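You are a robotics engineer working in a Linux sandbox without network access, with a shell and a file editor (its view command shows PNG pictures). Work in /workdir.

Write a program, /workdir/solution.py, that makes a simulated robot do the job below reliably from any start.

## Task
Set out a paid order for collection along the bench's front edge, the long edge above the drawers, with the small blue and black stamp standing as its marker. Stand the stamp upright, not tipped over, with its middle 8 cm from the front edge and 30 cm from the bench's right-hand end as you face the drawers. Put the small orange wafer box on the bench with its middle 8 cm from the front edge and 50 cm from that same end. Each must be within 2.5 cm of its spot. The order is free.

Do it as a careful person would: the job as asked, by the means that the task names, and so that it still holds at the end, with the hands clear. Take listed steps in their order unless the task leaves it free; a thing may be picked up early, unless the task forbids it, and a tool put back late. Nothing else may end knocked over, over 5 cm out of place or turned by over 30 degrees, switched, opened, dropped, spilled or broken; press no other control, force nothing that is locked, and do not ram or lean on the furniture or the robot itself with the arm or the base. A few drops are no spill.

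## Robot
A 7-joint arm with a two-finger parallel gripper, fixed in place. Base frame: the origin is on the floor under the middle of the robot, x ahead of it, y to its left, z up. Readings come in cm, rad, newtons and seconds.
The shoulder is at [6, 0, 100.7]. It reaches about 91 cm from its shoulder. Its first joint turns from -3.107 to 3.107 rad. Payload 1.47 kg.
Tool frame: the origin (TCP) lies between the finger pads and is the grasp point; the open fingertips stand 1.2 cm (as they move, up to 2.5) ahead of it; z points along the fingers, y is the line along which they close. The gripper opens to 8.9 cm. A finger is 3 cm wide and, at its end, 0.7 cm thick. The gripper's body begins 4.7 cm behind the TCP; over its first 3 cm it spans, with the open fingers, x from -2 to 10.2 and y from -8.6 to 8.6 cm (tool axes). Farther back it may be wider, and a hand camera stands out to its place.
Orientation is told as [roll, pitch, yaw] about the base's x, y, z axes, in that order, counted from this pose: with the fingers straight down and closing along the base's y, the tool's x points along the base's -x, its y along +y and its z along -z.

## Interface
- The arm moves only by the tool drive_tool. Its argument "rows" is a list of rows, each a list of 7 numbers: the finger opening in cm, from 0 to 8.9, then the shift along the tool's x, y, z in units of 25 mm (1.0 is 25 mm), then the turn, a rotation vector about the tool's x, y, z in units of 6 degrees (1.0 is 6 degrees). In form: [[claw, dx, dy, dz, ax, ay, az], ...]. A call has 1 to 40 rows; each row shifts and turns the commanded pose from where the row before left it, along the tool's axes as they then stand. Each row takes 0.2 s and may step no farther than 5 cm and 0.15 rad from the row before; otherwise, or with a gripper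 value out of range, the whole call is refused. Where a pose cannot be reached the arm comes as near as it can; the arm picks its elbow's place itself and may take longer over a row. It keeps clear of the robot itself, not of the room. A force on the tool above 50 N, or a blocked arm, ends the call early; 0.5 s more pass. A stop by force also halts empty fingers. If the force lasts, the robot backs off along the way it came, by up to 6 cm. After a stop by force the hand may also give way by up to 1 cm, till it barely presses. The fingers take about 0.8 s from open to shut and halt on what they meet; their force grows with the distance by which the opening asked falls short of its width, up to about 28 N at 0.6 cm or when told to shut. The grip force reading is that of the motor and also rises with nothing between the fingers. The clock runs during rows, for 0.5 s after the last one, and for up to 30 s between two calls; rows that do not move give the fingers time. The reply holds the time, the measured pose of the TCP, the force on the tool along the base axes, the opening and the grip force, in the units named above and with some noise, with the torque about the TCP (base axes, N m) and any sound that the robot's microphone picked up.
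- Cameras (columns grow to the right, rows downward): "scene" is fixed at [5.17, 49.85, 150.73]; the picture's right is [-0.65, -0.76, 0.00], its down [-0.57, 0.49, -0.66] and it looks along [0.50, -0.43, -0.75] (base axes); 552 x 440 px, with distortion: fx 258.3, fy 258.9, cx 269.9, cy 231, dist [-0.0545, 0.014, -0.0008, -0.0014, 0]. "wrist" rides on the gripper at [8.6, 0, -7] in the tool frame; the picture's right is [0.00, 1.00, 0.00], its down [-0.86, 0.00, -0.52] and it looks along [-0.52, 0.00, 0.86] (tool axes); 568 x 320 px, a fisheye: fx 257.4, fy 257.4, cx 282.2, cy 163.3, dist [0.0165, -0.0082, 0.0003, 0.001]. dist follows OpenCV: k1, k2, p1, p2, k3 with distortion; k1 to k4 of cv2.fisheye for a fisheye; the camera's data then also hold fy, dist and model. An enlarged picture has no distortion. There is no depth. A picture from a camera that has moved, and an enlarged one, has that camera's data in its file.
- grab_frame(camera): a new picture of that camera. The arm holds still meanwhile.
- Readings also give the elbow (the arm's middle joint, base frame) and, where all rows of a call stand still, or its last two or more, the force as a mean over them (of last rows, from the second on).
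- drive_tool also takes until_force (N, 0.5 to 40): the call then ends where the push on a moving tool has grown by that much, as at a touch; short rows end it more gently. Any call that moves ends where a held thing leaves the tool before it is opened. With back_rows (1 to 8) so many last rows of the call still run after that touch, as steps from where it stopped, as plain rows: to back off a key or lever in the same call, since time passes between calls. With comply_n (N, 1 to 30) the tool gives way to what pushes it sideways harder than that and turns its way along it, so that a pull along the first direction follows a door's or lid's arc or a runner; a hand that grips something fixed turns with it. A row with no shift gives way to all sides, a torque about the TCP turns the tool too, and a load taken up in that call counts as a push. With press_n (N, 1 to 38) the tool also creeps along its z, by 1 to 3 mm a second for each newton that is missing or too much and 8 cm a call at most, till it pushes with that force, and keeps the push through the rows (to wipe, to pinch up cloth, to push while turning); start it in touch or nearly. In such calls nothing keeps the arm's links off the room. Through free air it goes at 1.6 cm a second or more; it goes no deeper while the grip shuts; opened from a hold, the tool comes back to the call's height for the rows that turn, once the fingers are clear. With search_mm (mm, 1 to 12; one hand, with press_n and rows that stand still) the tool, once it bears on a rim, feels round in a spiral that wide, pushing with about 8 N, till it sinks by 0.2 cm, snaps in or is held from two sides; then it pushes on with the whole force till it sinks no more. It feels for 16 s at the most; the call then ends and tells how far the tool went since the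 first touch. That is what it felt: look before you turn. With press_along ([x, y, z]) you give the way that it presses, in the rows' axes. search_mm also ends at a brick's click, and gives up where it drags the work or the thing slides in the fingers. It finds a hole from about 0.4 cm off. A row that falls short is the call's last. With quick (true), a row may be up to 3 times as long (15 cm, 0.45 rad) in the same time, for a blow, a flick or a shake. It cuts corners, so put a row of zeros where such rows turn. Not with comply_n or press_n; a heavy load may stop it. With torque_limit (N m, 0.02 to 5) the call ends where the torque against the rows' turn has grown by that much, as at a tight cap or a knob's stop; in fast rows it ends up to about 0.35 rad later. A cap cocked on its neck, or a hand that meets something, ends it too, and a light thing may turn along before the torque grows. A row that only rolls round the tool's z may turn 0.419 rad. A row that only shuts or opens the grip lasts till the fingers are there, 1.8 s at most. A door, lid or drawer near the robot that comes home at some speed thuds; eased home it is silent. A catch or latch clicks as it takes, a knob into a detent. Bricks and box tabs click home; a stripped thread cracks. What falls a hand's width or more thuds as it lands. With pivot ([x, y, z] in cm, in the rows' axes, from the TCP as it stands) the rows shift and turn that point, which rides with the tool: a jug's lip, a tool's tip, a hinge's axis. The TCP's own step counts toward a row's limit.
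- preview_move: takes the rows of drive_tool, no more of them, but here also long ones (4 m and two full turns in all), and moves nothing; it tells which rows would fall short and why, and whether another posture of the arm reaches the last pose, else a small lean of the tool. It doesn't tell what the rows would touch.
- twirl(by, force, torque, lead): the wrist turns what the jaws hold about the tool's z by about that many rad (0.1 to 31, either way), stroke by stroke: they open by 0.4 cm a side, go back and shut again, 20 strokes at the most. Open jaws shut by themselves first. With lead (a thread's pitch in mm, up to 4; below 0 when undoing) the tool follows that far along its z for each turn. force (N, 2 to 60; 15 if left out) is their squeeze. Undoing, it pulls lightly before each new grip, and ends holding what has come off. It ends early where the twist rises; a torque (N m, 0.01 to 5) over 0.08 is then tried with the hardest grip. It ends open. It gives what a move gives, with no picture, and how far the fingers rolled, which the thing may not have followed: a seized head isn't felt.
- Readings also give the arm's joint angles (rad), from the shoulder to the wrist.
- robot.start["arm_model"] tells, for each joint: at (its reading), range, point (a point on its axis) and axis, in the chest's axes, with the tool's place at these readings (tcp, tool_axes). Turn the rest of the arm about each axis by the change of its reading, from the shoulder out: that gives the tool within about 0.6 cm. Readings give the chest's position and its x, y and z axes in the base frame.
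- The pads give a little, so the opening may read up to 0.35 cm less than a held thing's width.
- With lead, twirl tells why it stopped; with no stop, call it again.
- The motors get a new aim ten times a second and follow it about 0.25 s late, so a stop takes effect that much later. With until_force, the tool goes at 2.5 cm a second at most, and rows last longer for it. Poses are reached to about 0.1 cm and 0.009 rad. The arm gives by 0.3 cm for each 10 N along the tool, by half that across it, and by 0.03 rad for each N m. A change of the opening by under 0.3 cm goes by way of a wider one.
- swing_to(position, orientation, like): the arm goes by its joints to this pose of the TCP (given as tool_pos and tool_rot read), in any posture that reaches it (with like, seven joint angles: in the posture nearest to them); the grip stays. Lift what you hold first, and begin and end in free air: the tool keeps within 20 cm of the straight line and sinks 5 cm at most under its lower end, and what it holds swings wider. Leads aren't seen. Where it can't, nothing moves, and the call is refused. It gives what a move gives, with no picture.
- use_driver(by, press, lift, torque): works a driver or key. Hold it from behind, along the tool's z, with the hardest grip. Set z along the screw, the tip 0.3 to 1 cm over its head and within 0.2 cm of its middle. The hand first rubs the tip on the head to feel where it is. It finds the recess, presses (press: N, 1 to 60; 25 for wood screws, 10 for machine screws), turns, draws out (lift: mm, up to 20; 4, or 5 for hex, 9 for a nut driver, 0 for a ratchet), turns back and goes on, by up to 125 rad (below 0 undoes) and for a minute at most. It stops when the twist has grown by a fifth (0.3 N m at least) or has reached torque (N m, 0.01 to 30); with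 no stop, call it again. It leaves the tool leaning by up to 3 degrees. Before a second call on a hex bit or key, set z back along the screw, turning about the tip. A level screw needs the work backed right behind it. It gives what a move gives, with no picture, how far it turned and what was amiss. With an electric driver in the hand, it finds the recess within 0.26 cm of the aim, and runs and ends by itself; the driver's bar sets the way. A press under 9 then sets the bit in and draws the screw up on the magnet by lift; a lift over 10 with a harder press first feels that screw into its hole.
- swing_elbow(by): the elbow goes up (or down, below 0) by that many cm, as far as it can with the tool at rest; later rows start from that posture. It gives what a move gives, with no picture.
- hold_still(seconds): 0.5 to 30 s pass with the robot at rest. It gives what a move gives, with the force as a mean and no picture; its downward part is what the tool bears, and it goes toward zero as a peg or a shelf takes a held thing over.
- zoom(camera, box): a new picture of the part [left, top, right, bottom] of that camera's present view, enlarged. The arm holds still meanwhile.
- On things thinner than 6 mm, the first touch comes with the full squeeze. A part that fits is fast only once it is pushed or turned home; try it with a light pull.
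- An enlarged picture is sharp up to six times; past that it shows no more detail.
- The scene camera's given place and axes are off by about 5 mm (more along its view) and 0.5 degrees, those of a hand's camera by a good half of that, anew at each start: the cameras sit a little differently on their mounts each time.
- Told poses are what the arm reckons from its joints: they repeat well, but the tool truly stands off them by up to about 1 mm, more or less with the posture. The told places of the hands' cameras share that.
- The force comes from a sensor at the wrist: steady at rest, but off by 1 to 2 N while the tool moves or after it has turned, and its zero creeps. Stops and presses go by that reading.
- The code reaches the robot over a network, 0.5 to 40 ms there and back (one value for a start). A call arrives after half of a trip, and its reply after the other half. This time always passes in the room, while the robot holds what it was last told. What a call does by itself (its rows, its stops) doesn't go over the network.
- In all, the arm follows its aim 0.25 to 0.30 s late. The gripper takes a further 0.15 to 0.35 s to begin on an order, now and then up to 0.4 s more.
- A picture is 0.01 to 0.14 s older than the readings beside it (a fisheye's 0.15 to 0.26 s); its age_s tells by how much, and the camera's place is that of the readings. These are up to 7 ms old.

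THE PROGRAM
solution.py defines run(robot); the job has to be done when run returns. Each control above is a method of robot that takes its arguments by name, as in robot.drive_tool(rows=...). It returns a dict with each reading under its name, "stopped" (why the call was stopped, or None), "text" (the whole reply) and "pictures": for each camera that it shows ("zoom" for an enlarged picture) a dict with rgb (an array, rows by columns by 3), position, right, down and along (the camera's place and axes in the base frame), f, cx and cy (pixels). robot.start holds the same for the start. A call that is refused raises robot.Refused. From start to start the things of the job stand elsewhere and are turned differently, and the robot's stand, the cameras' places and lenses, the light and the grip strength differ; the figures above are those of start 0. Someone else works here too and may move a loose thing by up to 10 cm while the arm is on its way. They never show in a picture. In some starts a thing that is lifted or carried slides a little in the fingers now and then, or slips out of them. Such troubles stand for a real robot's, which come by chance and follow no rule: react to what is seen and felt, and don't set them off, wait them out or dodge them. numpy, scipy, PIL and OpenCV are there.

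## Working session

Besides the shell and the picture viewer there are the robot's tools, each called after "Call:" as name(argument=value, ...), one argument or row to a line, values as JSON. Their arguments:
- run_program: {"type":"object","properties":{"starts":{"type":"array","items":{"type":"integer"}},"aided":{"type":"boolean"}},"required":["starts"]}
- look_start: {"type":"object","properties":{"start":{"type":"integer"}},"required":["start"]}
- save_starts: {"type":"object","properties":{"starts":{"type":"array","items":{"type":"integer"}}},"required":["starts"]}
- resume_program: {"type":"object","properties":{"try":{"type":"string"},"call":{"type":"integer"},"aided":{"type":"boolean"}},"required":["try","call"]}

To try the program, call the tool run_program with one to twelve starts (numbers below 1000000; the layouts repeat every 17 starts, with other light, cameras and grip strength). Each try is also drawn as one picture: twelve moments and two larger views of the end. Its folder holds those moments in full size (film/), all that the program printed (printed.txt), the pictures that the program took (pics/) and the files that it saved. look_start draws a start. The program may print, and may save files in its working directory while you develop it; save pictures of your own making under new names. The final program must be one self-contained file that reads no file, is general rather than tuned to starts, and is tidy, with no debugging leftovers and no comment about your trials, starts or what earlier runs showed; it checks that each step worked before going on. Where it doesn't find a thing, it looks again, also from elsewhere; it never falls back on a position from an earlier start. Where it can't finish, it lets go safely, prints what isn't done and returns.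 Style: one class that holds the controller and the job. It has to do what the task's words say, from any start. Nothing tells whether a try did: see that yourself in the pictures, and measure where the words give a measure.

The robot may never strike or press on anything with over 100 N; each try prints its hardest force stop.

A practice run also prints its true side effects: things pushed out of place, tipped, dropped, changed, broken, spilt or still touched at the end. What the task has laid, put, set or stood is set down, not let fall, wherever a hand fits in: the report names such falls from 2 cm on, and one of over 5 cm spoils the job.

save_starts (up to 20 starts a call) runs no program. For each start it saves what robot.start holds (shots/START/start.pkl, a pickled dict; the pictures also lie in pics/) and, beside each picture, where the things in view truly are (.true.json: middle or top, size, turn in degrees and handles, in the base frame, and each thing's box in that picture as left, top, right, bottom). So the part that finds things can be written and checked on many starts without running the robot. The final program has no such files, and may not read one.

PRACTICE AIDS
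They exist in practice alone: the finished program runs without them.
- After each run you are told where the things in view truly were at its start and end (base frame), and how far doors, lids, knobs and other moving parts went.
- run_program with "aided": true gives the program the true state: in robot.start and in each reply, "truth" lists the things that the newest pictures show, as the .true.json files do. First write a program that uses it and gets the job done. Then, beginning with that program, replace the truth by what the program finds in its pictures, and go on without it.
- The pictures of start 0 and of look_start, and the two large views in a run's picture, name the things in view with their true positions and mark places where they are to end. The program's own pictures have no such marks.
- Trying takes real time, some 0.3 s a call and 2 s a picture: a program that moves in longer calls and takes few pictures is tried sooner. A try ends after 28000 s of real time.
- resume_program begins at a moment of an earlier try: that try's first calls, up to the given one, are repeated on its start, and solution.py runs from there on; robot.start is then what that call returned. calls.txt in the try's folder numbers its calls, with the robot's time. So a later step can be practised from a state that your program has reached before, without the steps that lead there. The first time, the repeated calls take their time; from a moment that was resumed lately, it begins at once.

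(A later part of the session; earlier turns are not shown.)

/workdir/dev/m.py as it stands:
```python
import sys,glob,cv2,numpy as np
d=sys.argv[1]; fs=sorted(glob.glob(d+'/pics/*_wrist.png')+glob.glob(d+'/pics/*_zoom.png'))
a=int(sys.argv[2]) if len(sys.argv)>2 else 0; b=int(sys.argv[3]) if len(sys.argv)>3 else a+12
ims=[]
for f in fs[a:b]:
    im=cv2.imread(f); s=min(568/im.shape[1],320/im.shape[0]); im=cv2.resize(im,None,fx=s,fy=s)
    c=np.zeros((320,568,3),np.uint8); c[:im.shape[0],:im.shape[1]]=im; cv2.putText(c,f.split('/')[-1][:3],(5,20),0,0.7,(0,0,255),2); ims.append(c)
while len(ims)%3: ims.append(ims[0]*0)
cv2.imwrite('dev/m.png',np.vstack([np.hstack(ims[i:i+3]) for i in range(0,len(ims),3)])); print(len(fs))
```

View /workdir/runs/014_start217/film.png

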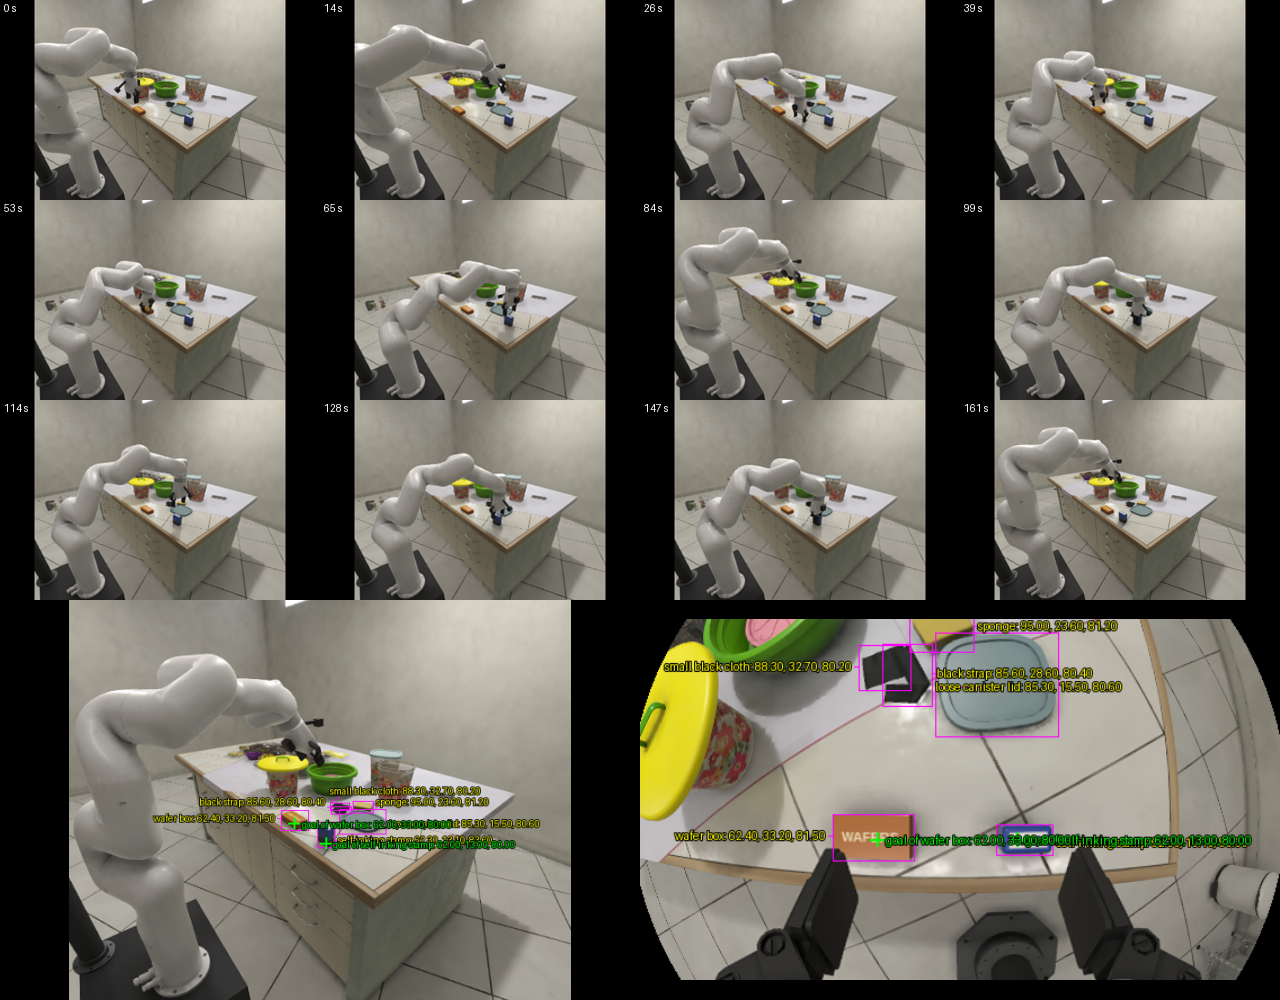

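View /workdir/dev/m1.png

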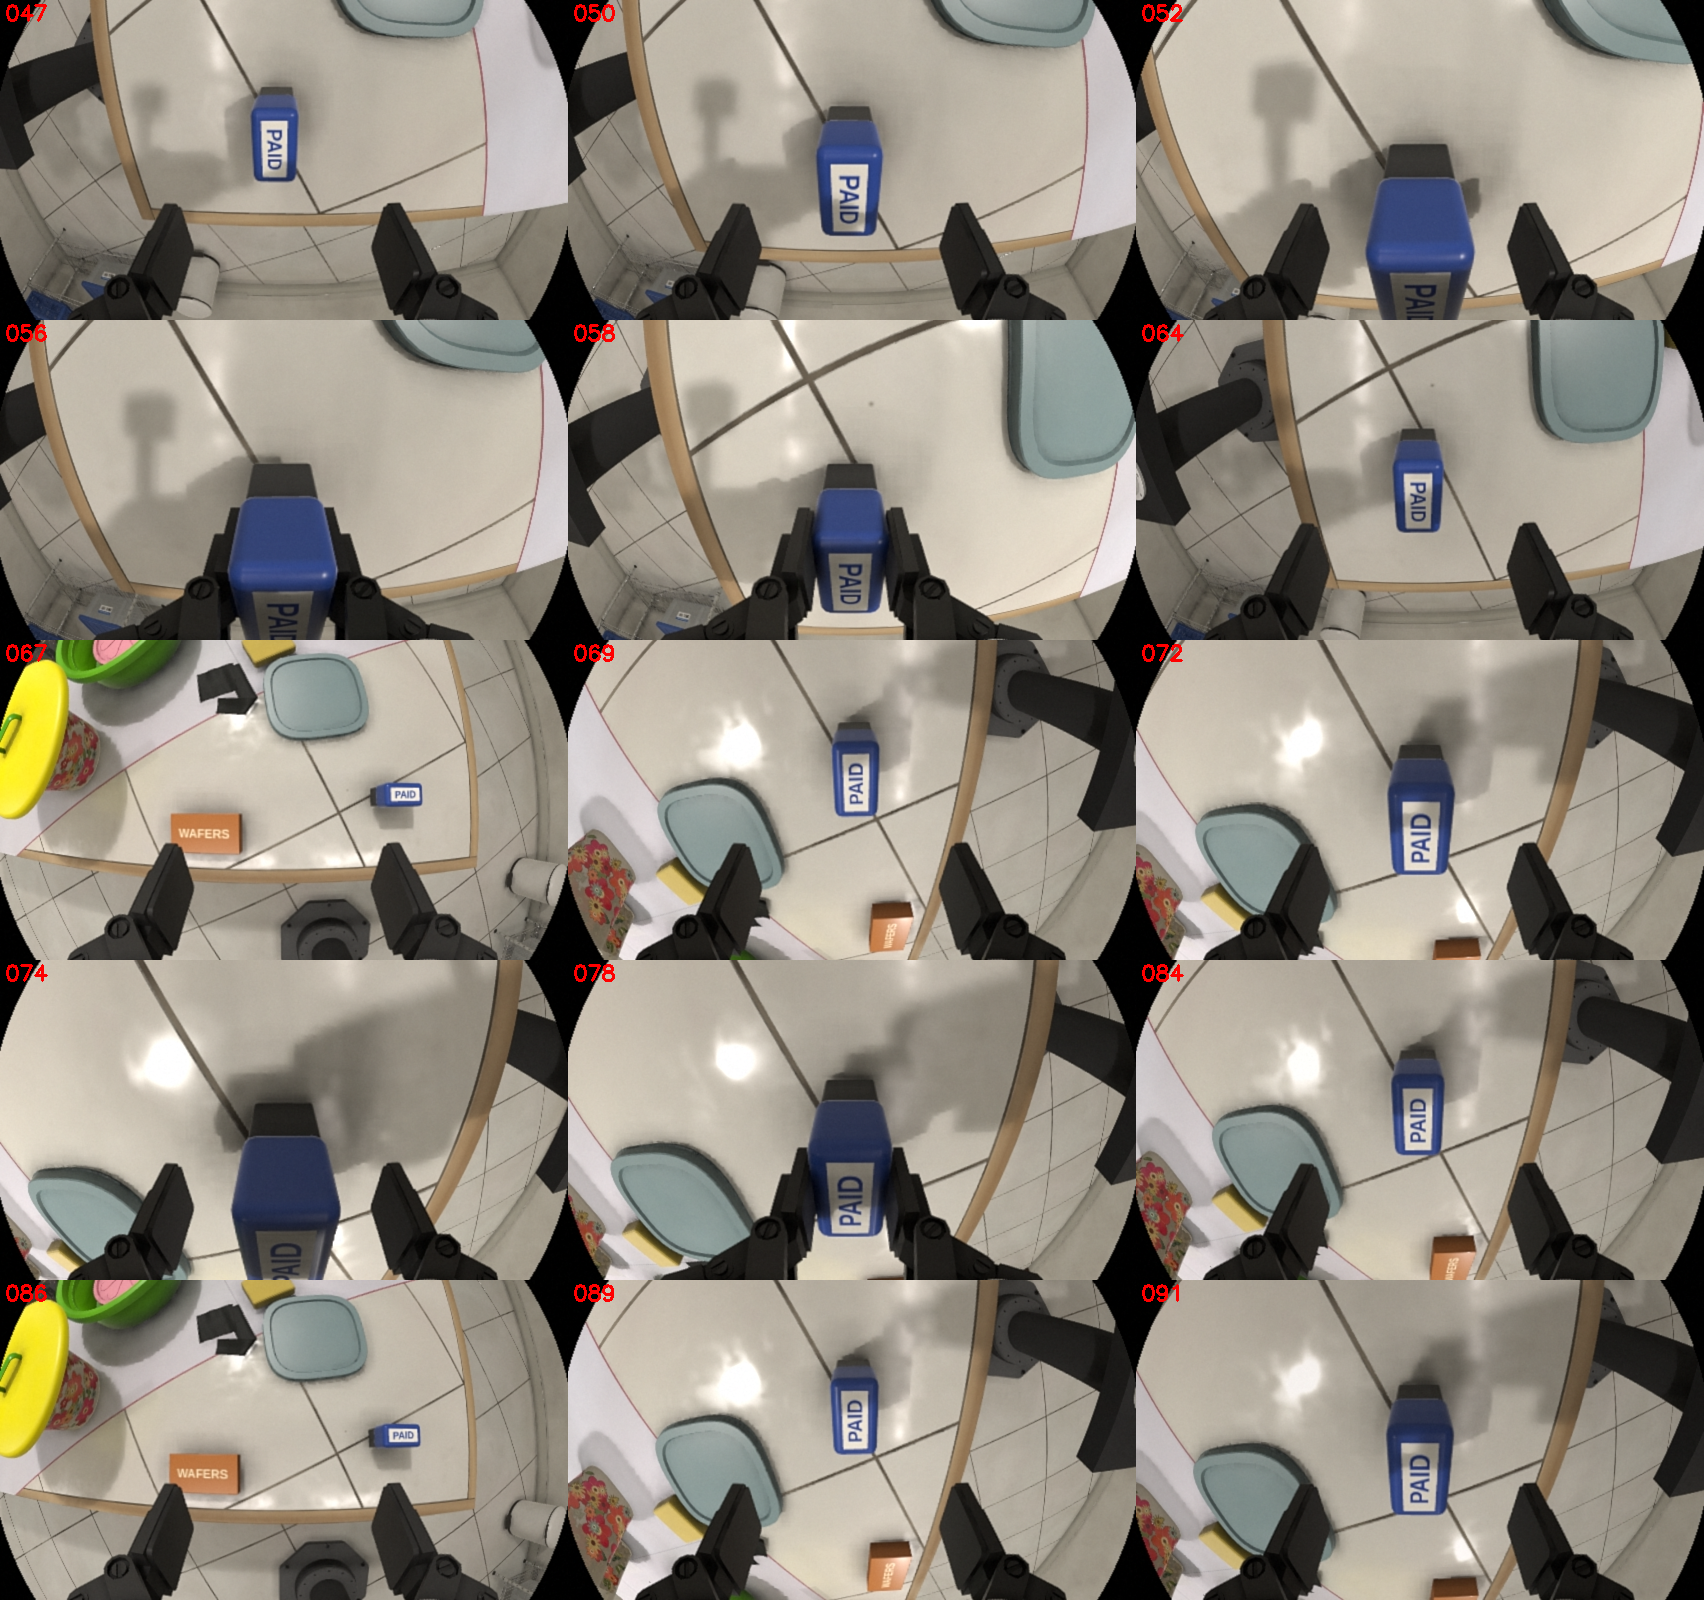

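View /workdir/dev/m.png

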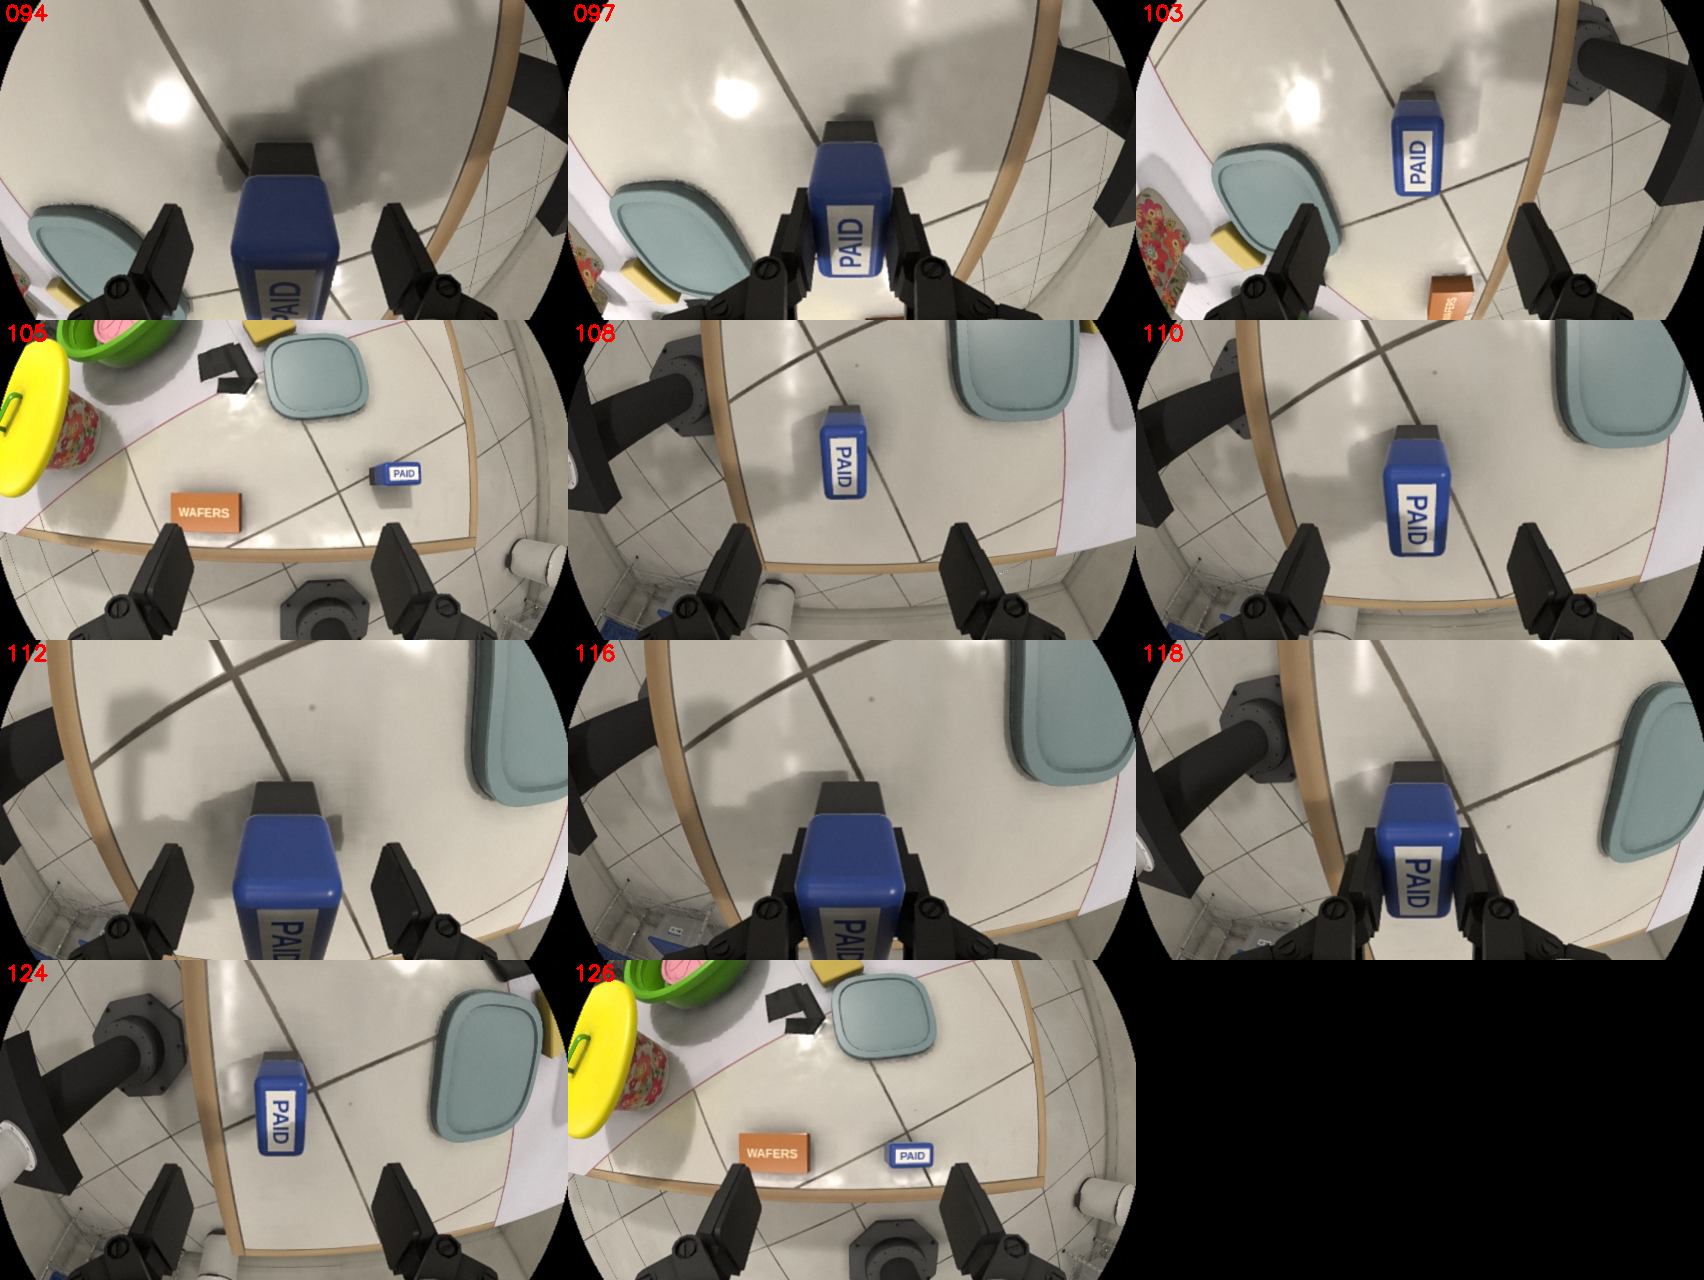

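```bash
cd /workdir && cat runs/014_start505050/printed.txt runs/014_start777001/printed.txt; python3 dev/m.py runs/014_start505050 15 30 && cp dev/m.png dev/m1.png && python3 dev/m.py runs/014_start777001 12 27; cmp dev/core.py solution.py && echo same
```

```text
The wafer box was not where the hand aimed; aiming again.
The stamp slipped or was stopped on the way; setting it down.
The wafer box is set out, 0.7 cm from its spot.
The stamp is set out, 0.2 cm from its spot.
The stamp slipped or was stopped on the way; setting it down.
The wafer box is set out, 0.4 cm from its spot.
The stamp is set out, 1.0 cm from its spot.
34
21
same
```

Call:
run_program(
  starts=[301,1302,23303,74304,125305,246306,367307,488308,559309,660310,811311,992312],
)

```text
start 301: the program ran to its end; ended at 96 s after 59 calls; force stops 0; side effects: none; picture: runs/015_start301/film.png
truly, at the start (base frame, cm): self-inking stamp middle [70.3, -7.4, 83.6], turned -90.0 degrees; bench corner top [64.0, 10.0, 80.0], turned -90.0 degrees; wafer box middle [65.6, 9.0, 81.5], turned -90.0 degrees
truly, at the end (base frame, cm): self-inking stamp middle [62.1, 4.0, 83.6], turned -90.0 degrees; bench corner top [64.0, 10.0, 80.0], turned -90.0 degrees; wafer box middle [62.2, 23.9, 81.5], turned -90.0 degrees; loose canister lid middle [85.3, 5.5, 80.6], turned -82.0 degrees; black strap middle [85.6, 18.7, 80.4], its own corners [[92.1, 18.8, 80.1], [90.9, 21.5, 80.1], [82.2, 22.4, 80.3], [84.9, 22.2, 80.5]], 90% lying open; small black cloth middle [88.3, 22.7, 80.2], its own corners [[84.5, 25.4, 80.1], [86.4, 18.9, 80.5], [92.2, 19.9, 80.3], [90.2, 26.6, 80.3]], 100% lying open; sponge middle [95.0, 13.6, 81.2]
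truly, parts that move: top tool cabinet drawer slides from 0 (shut) to 455 (open) mm: 0 at the start, 0 to 0 on the way, 0 at the end; second tool cabinet drawer slides from 0 (shut) to 455 (open) mm: 0 at the start, 0 to 0 on the way, 0 at the end
The wafer box is set out, 0.6 cm from its spot.
The stamp is set out, 0.7 cm from its spot.

start 1302: the program ran to its end; ended at 92 s after 57 calls; force stops 0; side effects: none; picture: runs/015_start1302/film.png
truly, at the start (base frame, cm): self-inking stamp middle [72.7, -0.4, 83.6], turned -90.0 degrees; bench corner top [64.0, 15.0, 80.0], turned -90.0 degrees; wafer box middle [57.1, 19.2, 81.5], turned -90.0 degrees
truly, at the end (base frame, cm): self-inking stamp middle [61.8, 7.4, 83.6], turned -90.0 degrees; bench corner top [64.0, 15.0, 80.0], turned -90.0 degrees; wafer box middle [61.8, 27.5, 81.5], turned -91.0 degrees; loose canister lid middle [85.3, 10.5, 80.6], turned -82.0 degrees; black strap middle [85.6, 23.6, 80.4], its own corners [[92.1, 23.8, 80.1], [90.9, 26.5, 80.1], [82.2, 27.4, 80.3], [85.0, 27.2, 80.5]], 90% lying open; small black cloth middle [88.3, 27.7, 80.2], its own corners [[84.5, 30.4, 80.1], [86.4, 23.9, 80.5], [92.2, 24.9, 80.3], [90.2, 31.6, 80.3]], 100% lying open; sponge middle [95.0, 18.6, 81.2]
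truly, parts that move: top tool cabinet drawer slides from 0 (shut) to 455 (open) mm: 0 at the start, 0 to 0 on the way, 0 at the end; second tool cabinet drawer slides from 0 (shut) to 455 (open) mm: 0 at the start, 0 to 0 on the way, 0 at the end
The wafer box is set out, 0.4 cm from its spot.
The stamp is set out, 0.5 cm from its spot.

start 23303: the program ran to its end; ended at 90 s after 58 calls; force stops 0; side effects: none; picture: runs/015_start23303/film.png
truly, at the start (base frame, cm): self-inking stamp middle [73.4, -1.8, 83.6], turned -90.0 degrees; bench corner top [64.0, 20.0, 80.0], turned -90.0 degrees; wafer box middle [56.3, 36.5, 81.5], turned -90.0 degrees
truly, at the end (base frame, cm): self-inking stamp middle [61.8, 12.1, 83.6], turned -90.0 degrees; bench corner top [64.0, 20.0, 80.0], turned -90.0 degrees; wafer box middle [62.2, 33.2, 81.5], turned -90.0 degrees; loose canister lid middle [85.3, 15.5, 80.6], turned -82.0 degrees
The stamp slipped or was stopped on the way; setting it down.
The wafer box is set out, 0.5 cm from its spot.
The stamp is set out, 0.8 cm from its spot.

start 74304: the program ran to its end; ended at 89 s after 57 calls; force stops 0; side effects: none; picture: runs/015_start74304/film.png
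truly, at the start (base frame, cm): self-inking stamp middle [68.0, -5.1, 83.6], turned -90.0 degrees; bench corner top [64.0, 10.0, 80.0], turned -90.0 degrees; wafer box middle [65.9, 16.3, 81.5], turned -90.0 degrees; bucket lid middle [77.2, 52.8, 98.1], turned -90.0 degrees
truly, at the end (base frame, cm): self-inking stamp middle [62.3, 3.1, 83.6], turned -90.0 degrees; bench corner top [64.0, 10.0, 80.0], turned -90.0 degrees; wafer box middle [62.4, 23.2, 81.5], turned -90.0 degrees; loose canister lid middle [85.3, 5.5, 80.6], turned -82.0 degrees; black strap middle [85.6, 18.6, 80.4], its own corners [[92.1, 18.8, 80.1], [90.9, 21.5, 80.1], [82.2, 22.4, 80.3], [85.0, 22.2, 80.5]], 90% lying open; small black cloth middle [88.3, 22.7, 80.2], its own corners [[84.5, 25.4, 80.1], [86.4, 18.9, 80.5], [92.2, 19.9, 80.3], [90.2, 26.6, 80.3]], 100% lying open; sponge middle [95.0, 13.6, 81.2]
truly, parts that move: second tool cabinet drawer slides from 0 (shut) to 455 (open) mm: 0 at the start, 0 to 0 on the way, 0 at the end
The wafer box is set out, 0.5 cm from its spot.
The stamp is set out, 0.5 cm from its spot.

start 125305: the program ran to its end; ended at 93 s after 59 calls; force stops 0; side effects: none; picture: runs/015_start125305/film.png
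truly, at the start (base frame, cm): self-inking stamp middle [70.7, -9.7, 83.6], turned -90.0 degrees; bench corner top [64.0, 20.0, 80.0], turned -90.0 degrees; wafer box middle [56.3, 21.1, 81.5], turned -90.0 degrees
truly, at the end (base frame, cm): self-inking stamp middle [61.7, 13.1, 83.6], turned -90.0 degrees; bench corner top [64.0, 20.0, 80.0], turned -90.0 degrees; wafer box middle [61.6, 33.2, 81.5], turned -90.0 degrees; loose canister lid middle [85.3, 15.5, 80.6], turned -82.0 degrees; black strap middle [85.6, 28.6, 80.4], its own corners [[92.1, 28.8, 80.1], [90.9, 31.5, 80.1], [82.2, 32.4, 80.3], [85.0, 32.2, 80.5]], 90% lying open; small black cloth middle [88.3, 32.7, 80.2], its own corners [[84.5, 35.4, 80.1], [86.4, 28.9, 80.5], [92.2, 29.9, 80.3], [90.2, 36.6, 80.3]], 100% lying open; sponge middle [95.0, 23.6, 81.2]
truly, parts that move: top tool cabinet drawer slides from 0 (shut) to 455 (open) mm: 0 at the start, 0 to 0 on the way, 0 at the end; second tool cabinet drawer slides from 0 (shut) to 455 (open) mm: 0 at the start, 0 to 0 on the way, 0 at the end
The wafer box is set out, 0.5 cm from its spot.
The stamp is set out, 0.2 cm from its spot.

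start 246306: the program ran to its end; ended at 102 s after 58 calls; force stops 0; side effects: none; picture: runs/015_start246306/film.png
truly, at the start (base frame, cm): self-inking stamp middle [72.7, -0.4, 83.6], turned -90.0 degrees; bench corner top [64.0, 15.0, 80.0], turned -90.0 degrees; wafer box middle [57.1, 19.2, 81.5], turned -90.0 degrees
truly, at the end (base frame, cm): self-inking stamp middle [62.3, 8.1, 83.6], turned -91.0 degrees; bench corner top [64.0, 15.0, 80.0], turned -90.0 degrees; wafer box middle [62.4, 28.1, 81.5], turned -90.0 degrees; loose canister lid middle [85.3, 10.5, 80.6], turned -82.0 degrees; black strap middle [85.6, 23.6, 80.4], its own corners [[92.1, 23.8, 80.1], [90.9, 26.5, 80.1], [82.2, 27.4, 80.3], [85.0, 27.2, 80.5]], 90% lying open; small black cloth middle [88.3, 27.7, 80.2], its own corners [[84.5, 30.4, 80.1], [86.4, 23.9, 80.5], [92.2, 24.9, 80.3], [90.2, 31.6, 80.3]], 100% lying open; sponge middle [95.0, 18.6, 81.2]
truly, parts that move: second tool cabinet drawer slides from 0 (shut) to 455 (open) mm: 0 at the start, 0 to 0 on the way, 0 at the end
The wafer box is set out, 0.4 cm from its spot.
The stamp is set out, 0.3 cm from its spot.

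start 367307: the program ran to its end; ended at 90 s after 59 calls; force stops 0; side effects: none; picture: runs/015_start367307/film.png
truly, at the start (base frame, cm): self-inking stamp middle [71.5, -10.5, 83.6], turned -90.0 degrees; bench corner top [64.0, 10.0, 80.0], turned -90.0 degrees; wafer box middle [69.8, 25.9, 81.5], turned -90.0 degrees; bucket lid middle [77.2, 52.8, 98.1], turned -90.0 degrees; black strap middle [85.6, 18.6, 80.4], its own corners [[92.1, 18.8, 80.1], [90.9, 21.5, 80.1], [82.2, 22.4, 80.3], [85.0, 22.2, 80.5]], 90% lying open
truly, at the end (base frame, cm): self-inking stamp middle [62.1, 2.8, 83.6], turned -90.0 degrees; bench corner top [64.0, 10.0, 80.0], turned -90.0 degrees; wafer box middle [62.4, 22.8, 81.5], turned -90.0 degrees; loose canister lid middle [85.3, 5.5, 80.6], turned -82.0 degrees; black strap middle [85.6, 18.6, 80.4], its own corners [[92.1, 18.8, 80.1], [90.9, 21.5, 80.1], [82.2, 22.4, 80.3], [85.0, 22.2, 80.5]], 90% lying open; small black cloth middle [88.3, 22.7, 80.2], its own corners [[84.5, 25.4, 80.1], [86.4, 18.9, 80.5], [92.2, 19.9, 80.3], [90.2, 26.6, 80.3]], 100% lying open; sponge middle [95.0, 13.6, 81.2]
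truly, parts that move: second tool cabinet drawer slides from 0 (shut) to 455 (open) mm: 0 at the start, 0 to 0 on the way, 0 at the end
The wafer box is set out, 0.5 cm from its spot.
The stamp is set out, 0.4 cm from its spot.

start 488308: the program ran to its end; ended at 90 s after 57 calls; force stops 0; side effects: none; picture: runs/015_start488308/film.png
truly, at the start (base frame, cm): self-inking stamp middle [72.0, -1.2, 83.6], turned -90.0 degrees; bench corner top [64.0, 15.0, 80.0], turned -90.0 degrees; wafer box middle [68.9, 22.7, 81.5], turned -90.0 degrees
truly, at the end (base frame, cm): self-inking stamp middle [61.9, 7.9, 83.6], turned -90.0 degrees; bench corner top [64.0, 15.0, 80.0], turned -90.0 degrees; wafer box middle [62.0, 27.9, 81.5], turned -90.0 degrees; loose canister lid middle [85.3, 10.5, 80.6], turned -82.0 degrees; black strap middle [85.6, 23.6, 80.4], its own corners [[92.1, 23.8, 80.1], [90.9, 26.5, 80.1], [82.2, 27.4, 80.3], [85.0, 27.2, 80.5]], 90% lying open; small black cloth middle [88.3, 27.7, 80.2], its own corners [[84.5, 30.4, 80.1], [86.4, 23.9, 80.5], [92.2, 24.9, 80.3], [90.2, 31.6, 80.3]], 100% lying open; sponge middle [95.0, 18.6, 81.2]
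truly, parts that move: top tool cabinet drawer slides from 0 (shut) to 455 (open) mm: 0 at the start, 0 to 0 on the way, 0 at the end; second tool cabinet drawer slides from 0 (shut) to 455 (open) mm: 0 at the start, 0 to 0 on the way, 0 at the end; third tool cabinet drawer slides from 0 (shut) to 455 (open) mm: 0 at the start, 0 to 0 on the way, 0 at the end
The wafer box is set out, 0.1 cm from its spot.
The stamp is set out, 0.0 cm from its spot.

start 559309: the program ran to its end; ended at 89 s after 57 calls; force stops 0; side effects: none; picture: runs/015_start559309/film.png
truly, at the start (base frame, cm): self-inking stamp middle [68.6, 4.7, 83.6], turned -90.0 degrees; bench corner top [64.0, 20.0, 80.0], turned -90.0 degrees; wafer box middle [56.6, 23.8, 81.5], turned -90.0 degrees; loose canister lid middle [85.3, 15.5, 80.6], turned -82.0 degrees
truly, at the end (base frame, cm): self-inking stamp middle [62.0, 12.8, 83.6], turned -90.0 degrees; bench corner top [64.0, 20.0, 80.0], turned -90.0 degrees; wafer box middle [62.2, 32.7, 81.5], turned -91.0 degrees; loose canister lid middle [85.3, 15.5, 80.6], turned -82.0 degrees; black strap middle [85.6, 28.6, 80.4], its own corners [[92.1, 28.8, 80.1], [90.9, 31.5, 80.1], [82.2, 32.4, 80.3], [85.0, 32.2, 80.5]], 90% lying open; small black cloth middle [88.3, 32.7, 80.2], its own corners [[84.5, 35.4, 80.1], [86.4, 28.9, 80.5], [92.2, 29.9, 80.3], [90.2, 36.6, 80.3]], 100% lying open; sponge middle [95.0, 23.6, 81.2]
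truly, parts that move: second tool cabinet drawer slides from 0 (shut) to 455 (open) mm: 0 at the start, 0 to 0 on the way, 0 at the end
The wafer box is set out, 0.2 cm from its spot.
The stamp is set out, 0.1 cm from its spot.

start 660310: the program ran to its end; ended at 94 s after 59 calls; force stops 0; side effects: none; picture: runs/015_start660310/film.png
truly, at the start (base frame, cm): self-inking stamp middle [73.4, -1.8, 83.6], turned -90.0 degrees; bench corner top [64.0, 20.0, 80.0], turned -90.0 degrees; wafer box middle [56.3, 36.5, 81.5], turned -90.0 degrees
truly, at the end (base frame, cm): self-inking stamp middle [62.4, 13.6, 83.6], turned -91.0 degrees; bench corner top [64.0, 20.0, 80.0], turned -90.0 degrees; wafer box middle [62.7, 33.7, 81.5], turned -90.0 degrees; loose canister lid middle [85.3, 15.5, 80.6], turned -82.0 degrees; black strap middle [85.6, 28.6, 80.4], its own corners [[92.1, 28.8, 80.1], [90.9, 31.5, 80.1], [82.2, 32.4, 80.3], [85.0, 32.2, 80.5]], 90% lying open; small black cloth middle [88.3, 32.7, 80.2], its own corners [[84.5, 35.4, 80.1], [86.4, 28.9, 80.5], [92.2, 29.9, 80.3], [90.2, 36.6, 80.3]], 100% lying open; sponge middle [95.0, 23.6, 81.2]
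truly, parts that move: top tool cabinet drawer slides from 0 (shut) to 455 (open) mm: 0 at the start, 0 to 0 on the way, 0 at the end; second tool cabinet drawer slides from 0 (shut) to 455 (open) mm: 0 at the start, 0 to 0 on the way, 0 at the end
The wafer box is set out, 0.8 cm from its spot.
The stamp is set out, 0.7 cm from its spot.

start 811311: the program ran to its end; ended at 92 s after 59 calls; force stops 0; side effects: none; picture: runs/015_start811311/film.png
truly, at the start (base frame, cm): self-inking stamp middle [78.2, 8.5, 83.6], turned -90.0 degrees; bench corner top [69.0, 20.0, 80.0], turned -90.0 degrees; wafer box middle [73.1, 24.5, 81.5], turned -90.0 degrees; loose canister lid middle [90.3, 15.5, 80.6], turned -82.0 degrees
truly, at the end (base frame, cm): self-inking stamp middle [66.9, 12.9, 83.6], turned -90.0 degrees; bench corner top [69.0, 20.0, 80.0], turned -90.0 degrees; wafer box middle [67.4, 33.5, 81.5], turned -90.0 degrees; loose canister lid middle [90.3, 15.5, 80.6], turned -82.0 degrees
truly, parts that move: top tool cabinet drawer slides from 0 (shut) to 455 (open) mm: 0 at the start, 0 to 0 on the way, 0 at the end; second tool cabinet drawer slides from 0 (shut) to 455 (open) mm: 0 at the start, 0 to 0 on the way, 0 at the end
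The wafer box is set out, 0.6 cm from its spot.
The stamp is set out, 0.3 cm from its spot.

start 992312: the program ran to its end; ended at 93 s after 59 calls; force stops 0; side effects: none; picture: runs/015_start992312/film.png
truly, at the start (base frame, cm): self-inking stamp middle [71.5, -10.5, 83.6], turned -90.0 degrees; bench corner top [64.0, 10.0, 80.0], turned -90.0 degrees; wafer box middle [69.8, 25.9, 81.5], turned -90.0 degrees; loose canister lid middle [85.3, 5.5, 80.6], turned -82.0 degrees
truly, at the end (base frame, cm): self-inking stamp middle [62.2, 3.5, 83.6], turned -90.0 degrees; bench corner top [64.0, 10.0, 80.0], turned -90.0 degrees; wafer box middle [62.1, 23.3, 81.5], turned -90.0 degrees; loose canister lid middle [85.3, 5.5, 80.6], turned -82.0 degrees; black strap middle [85.6, 18.6, 80.4], its own corners [[92.1, 18.8, 80.1], [90.9, 21.5, 80.1], [82.2, 22.4, 80.3], [85.0, 22.2, 80.5]], 90% lying open; small black cloth middle [88.3, 22.7, 80.2], its own corners [[84.5, 25.4, 80.1], [86.4, 18.9, 80.5], [92.2, 19.9, 80.3], [90.2, 26.6, 80.3]], 100% lying open; sponge middle [95.0, 13.6, 81.2]
truly, parts that move: top tool cabinet drawer slides from 0 (shut) to 455 (open) mm: 0 at the start, 0 to 0 on the way, 0 at the end; second tool cabinet drawer slides from 0 (shut) to 455 (open) mm: 0 at the start, 0 to 0 on the way, 0 at the end
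The wafer box is set out, 0.4 cm from its spot.
The stamp is set out, 0.6 cm from its spot.
```

```bash
cd /workdir && cp dev/m.png dev/m2.png && python3 dev/m.py runs/015_start23303 14 23 && cmp dev/core.py solution.py && cmp solution.py runs/015_start301/solution.py && echo final-identical; grep -n "open(\|imwrite\|truth\|pickle" solution.py
```

```text
23
final-identical
```

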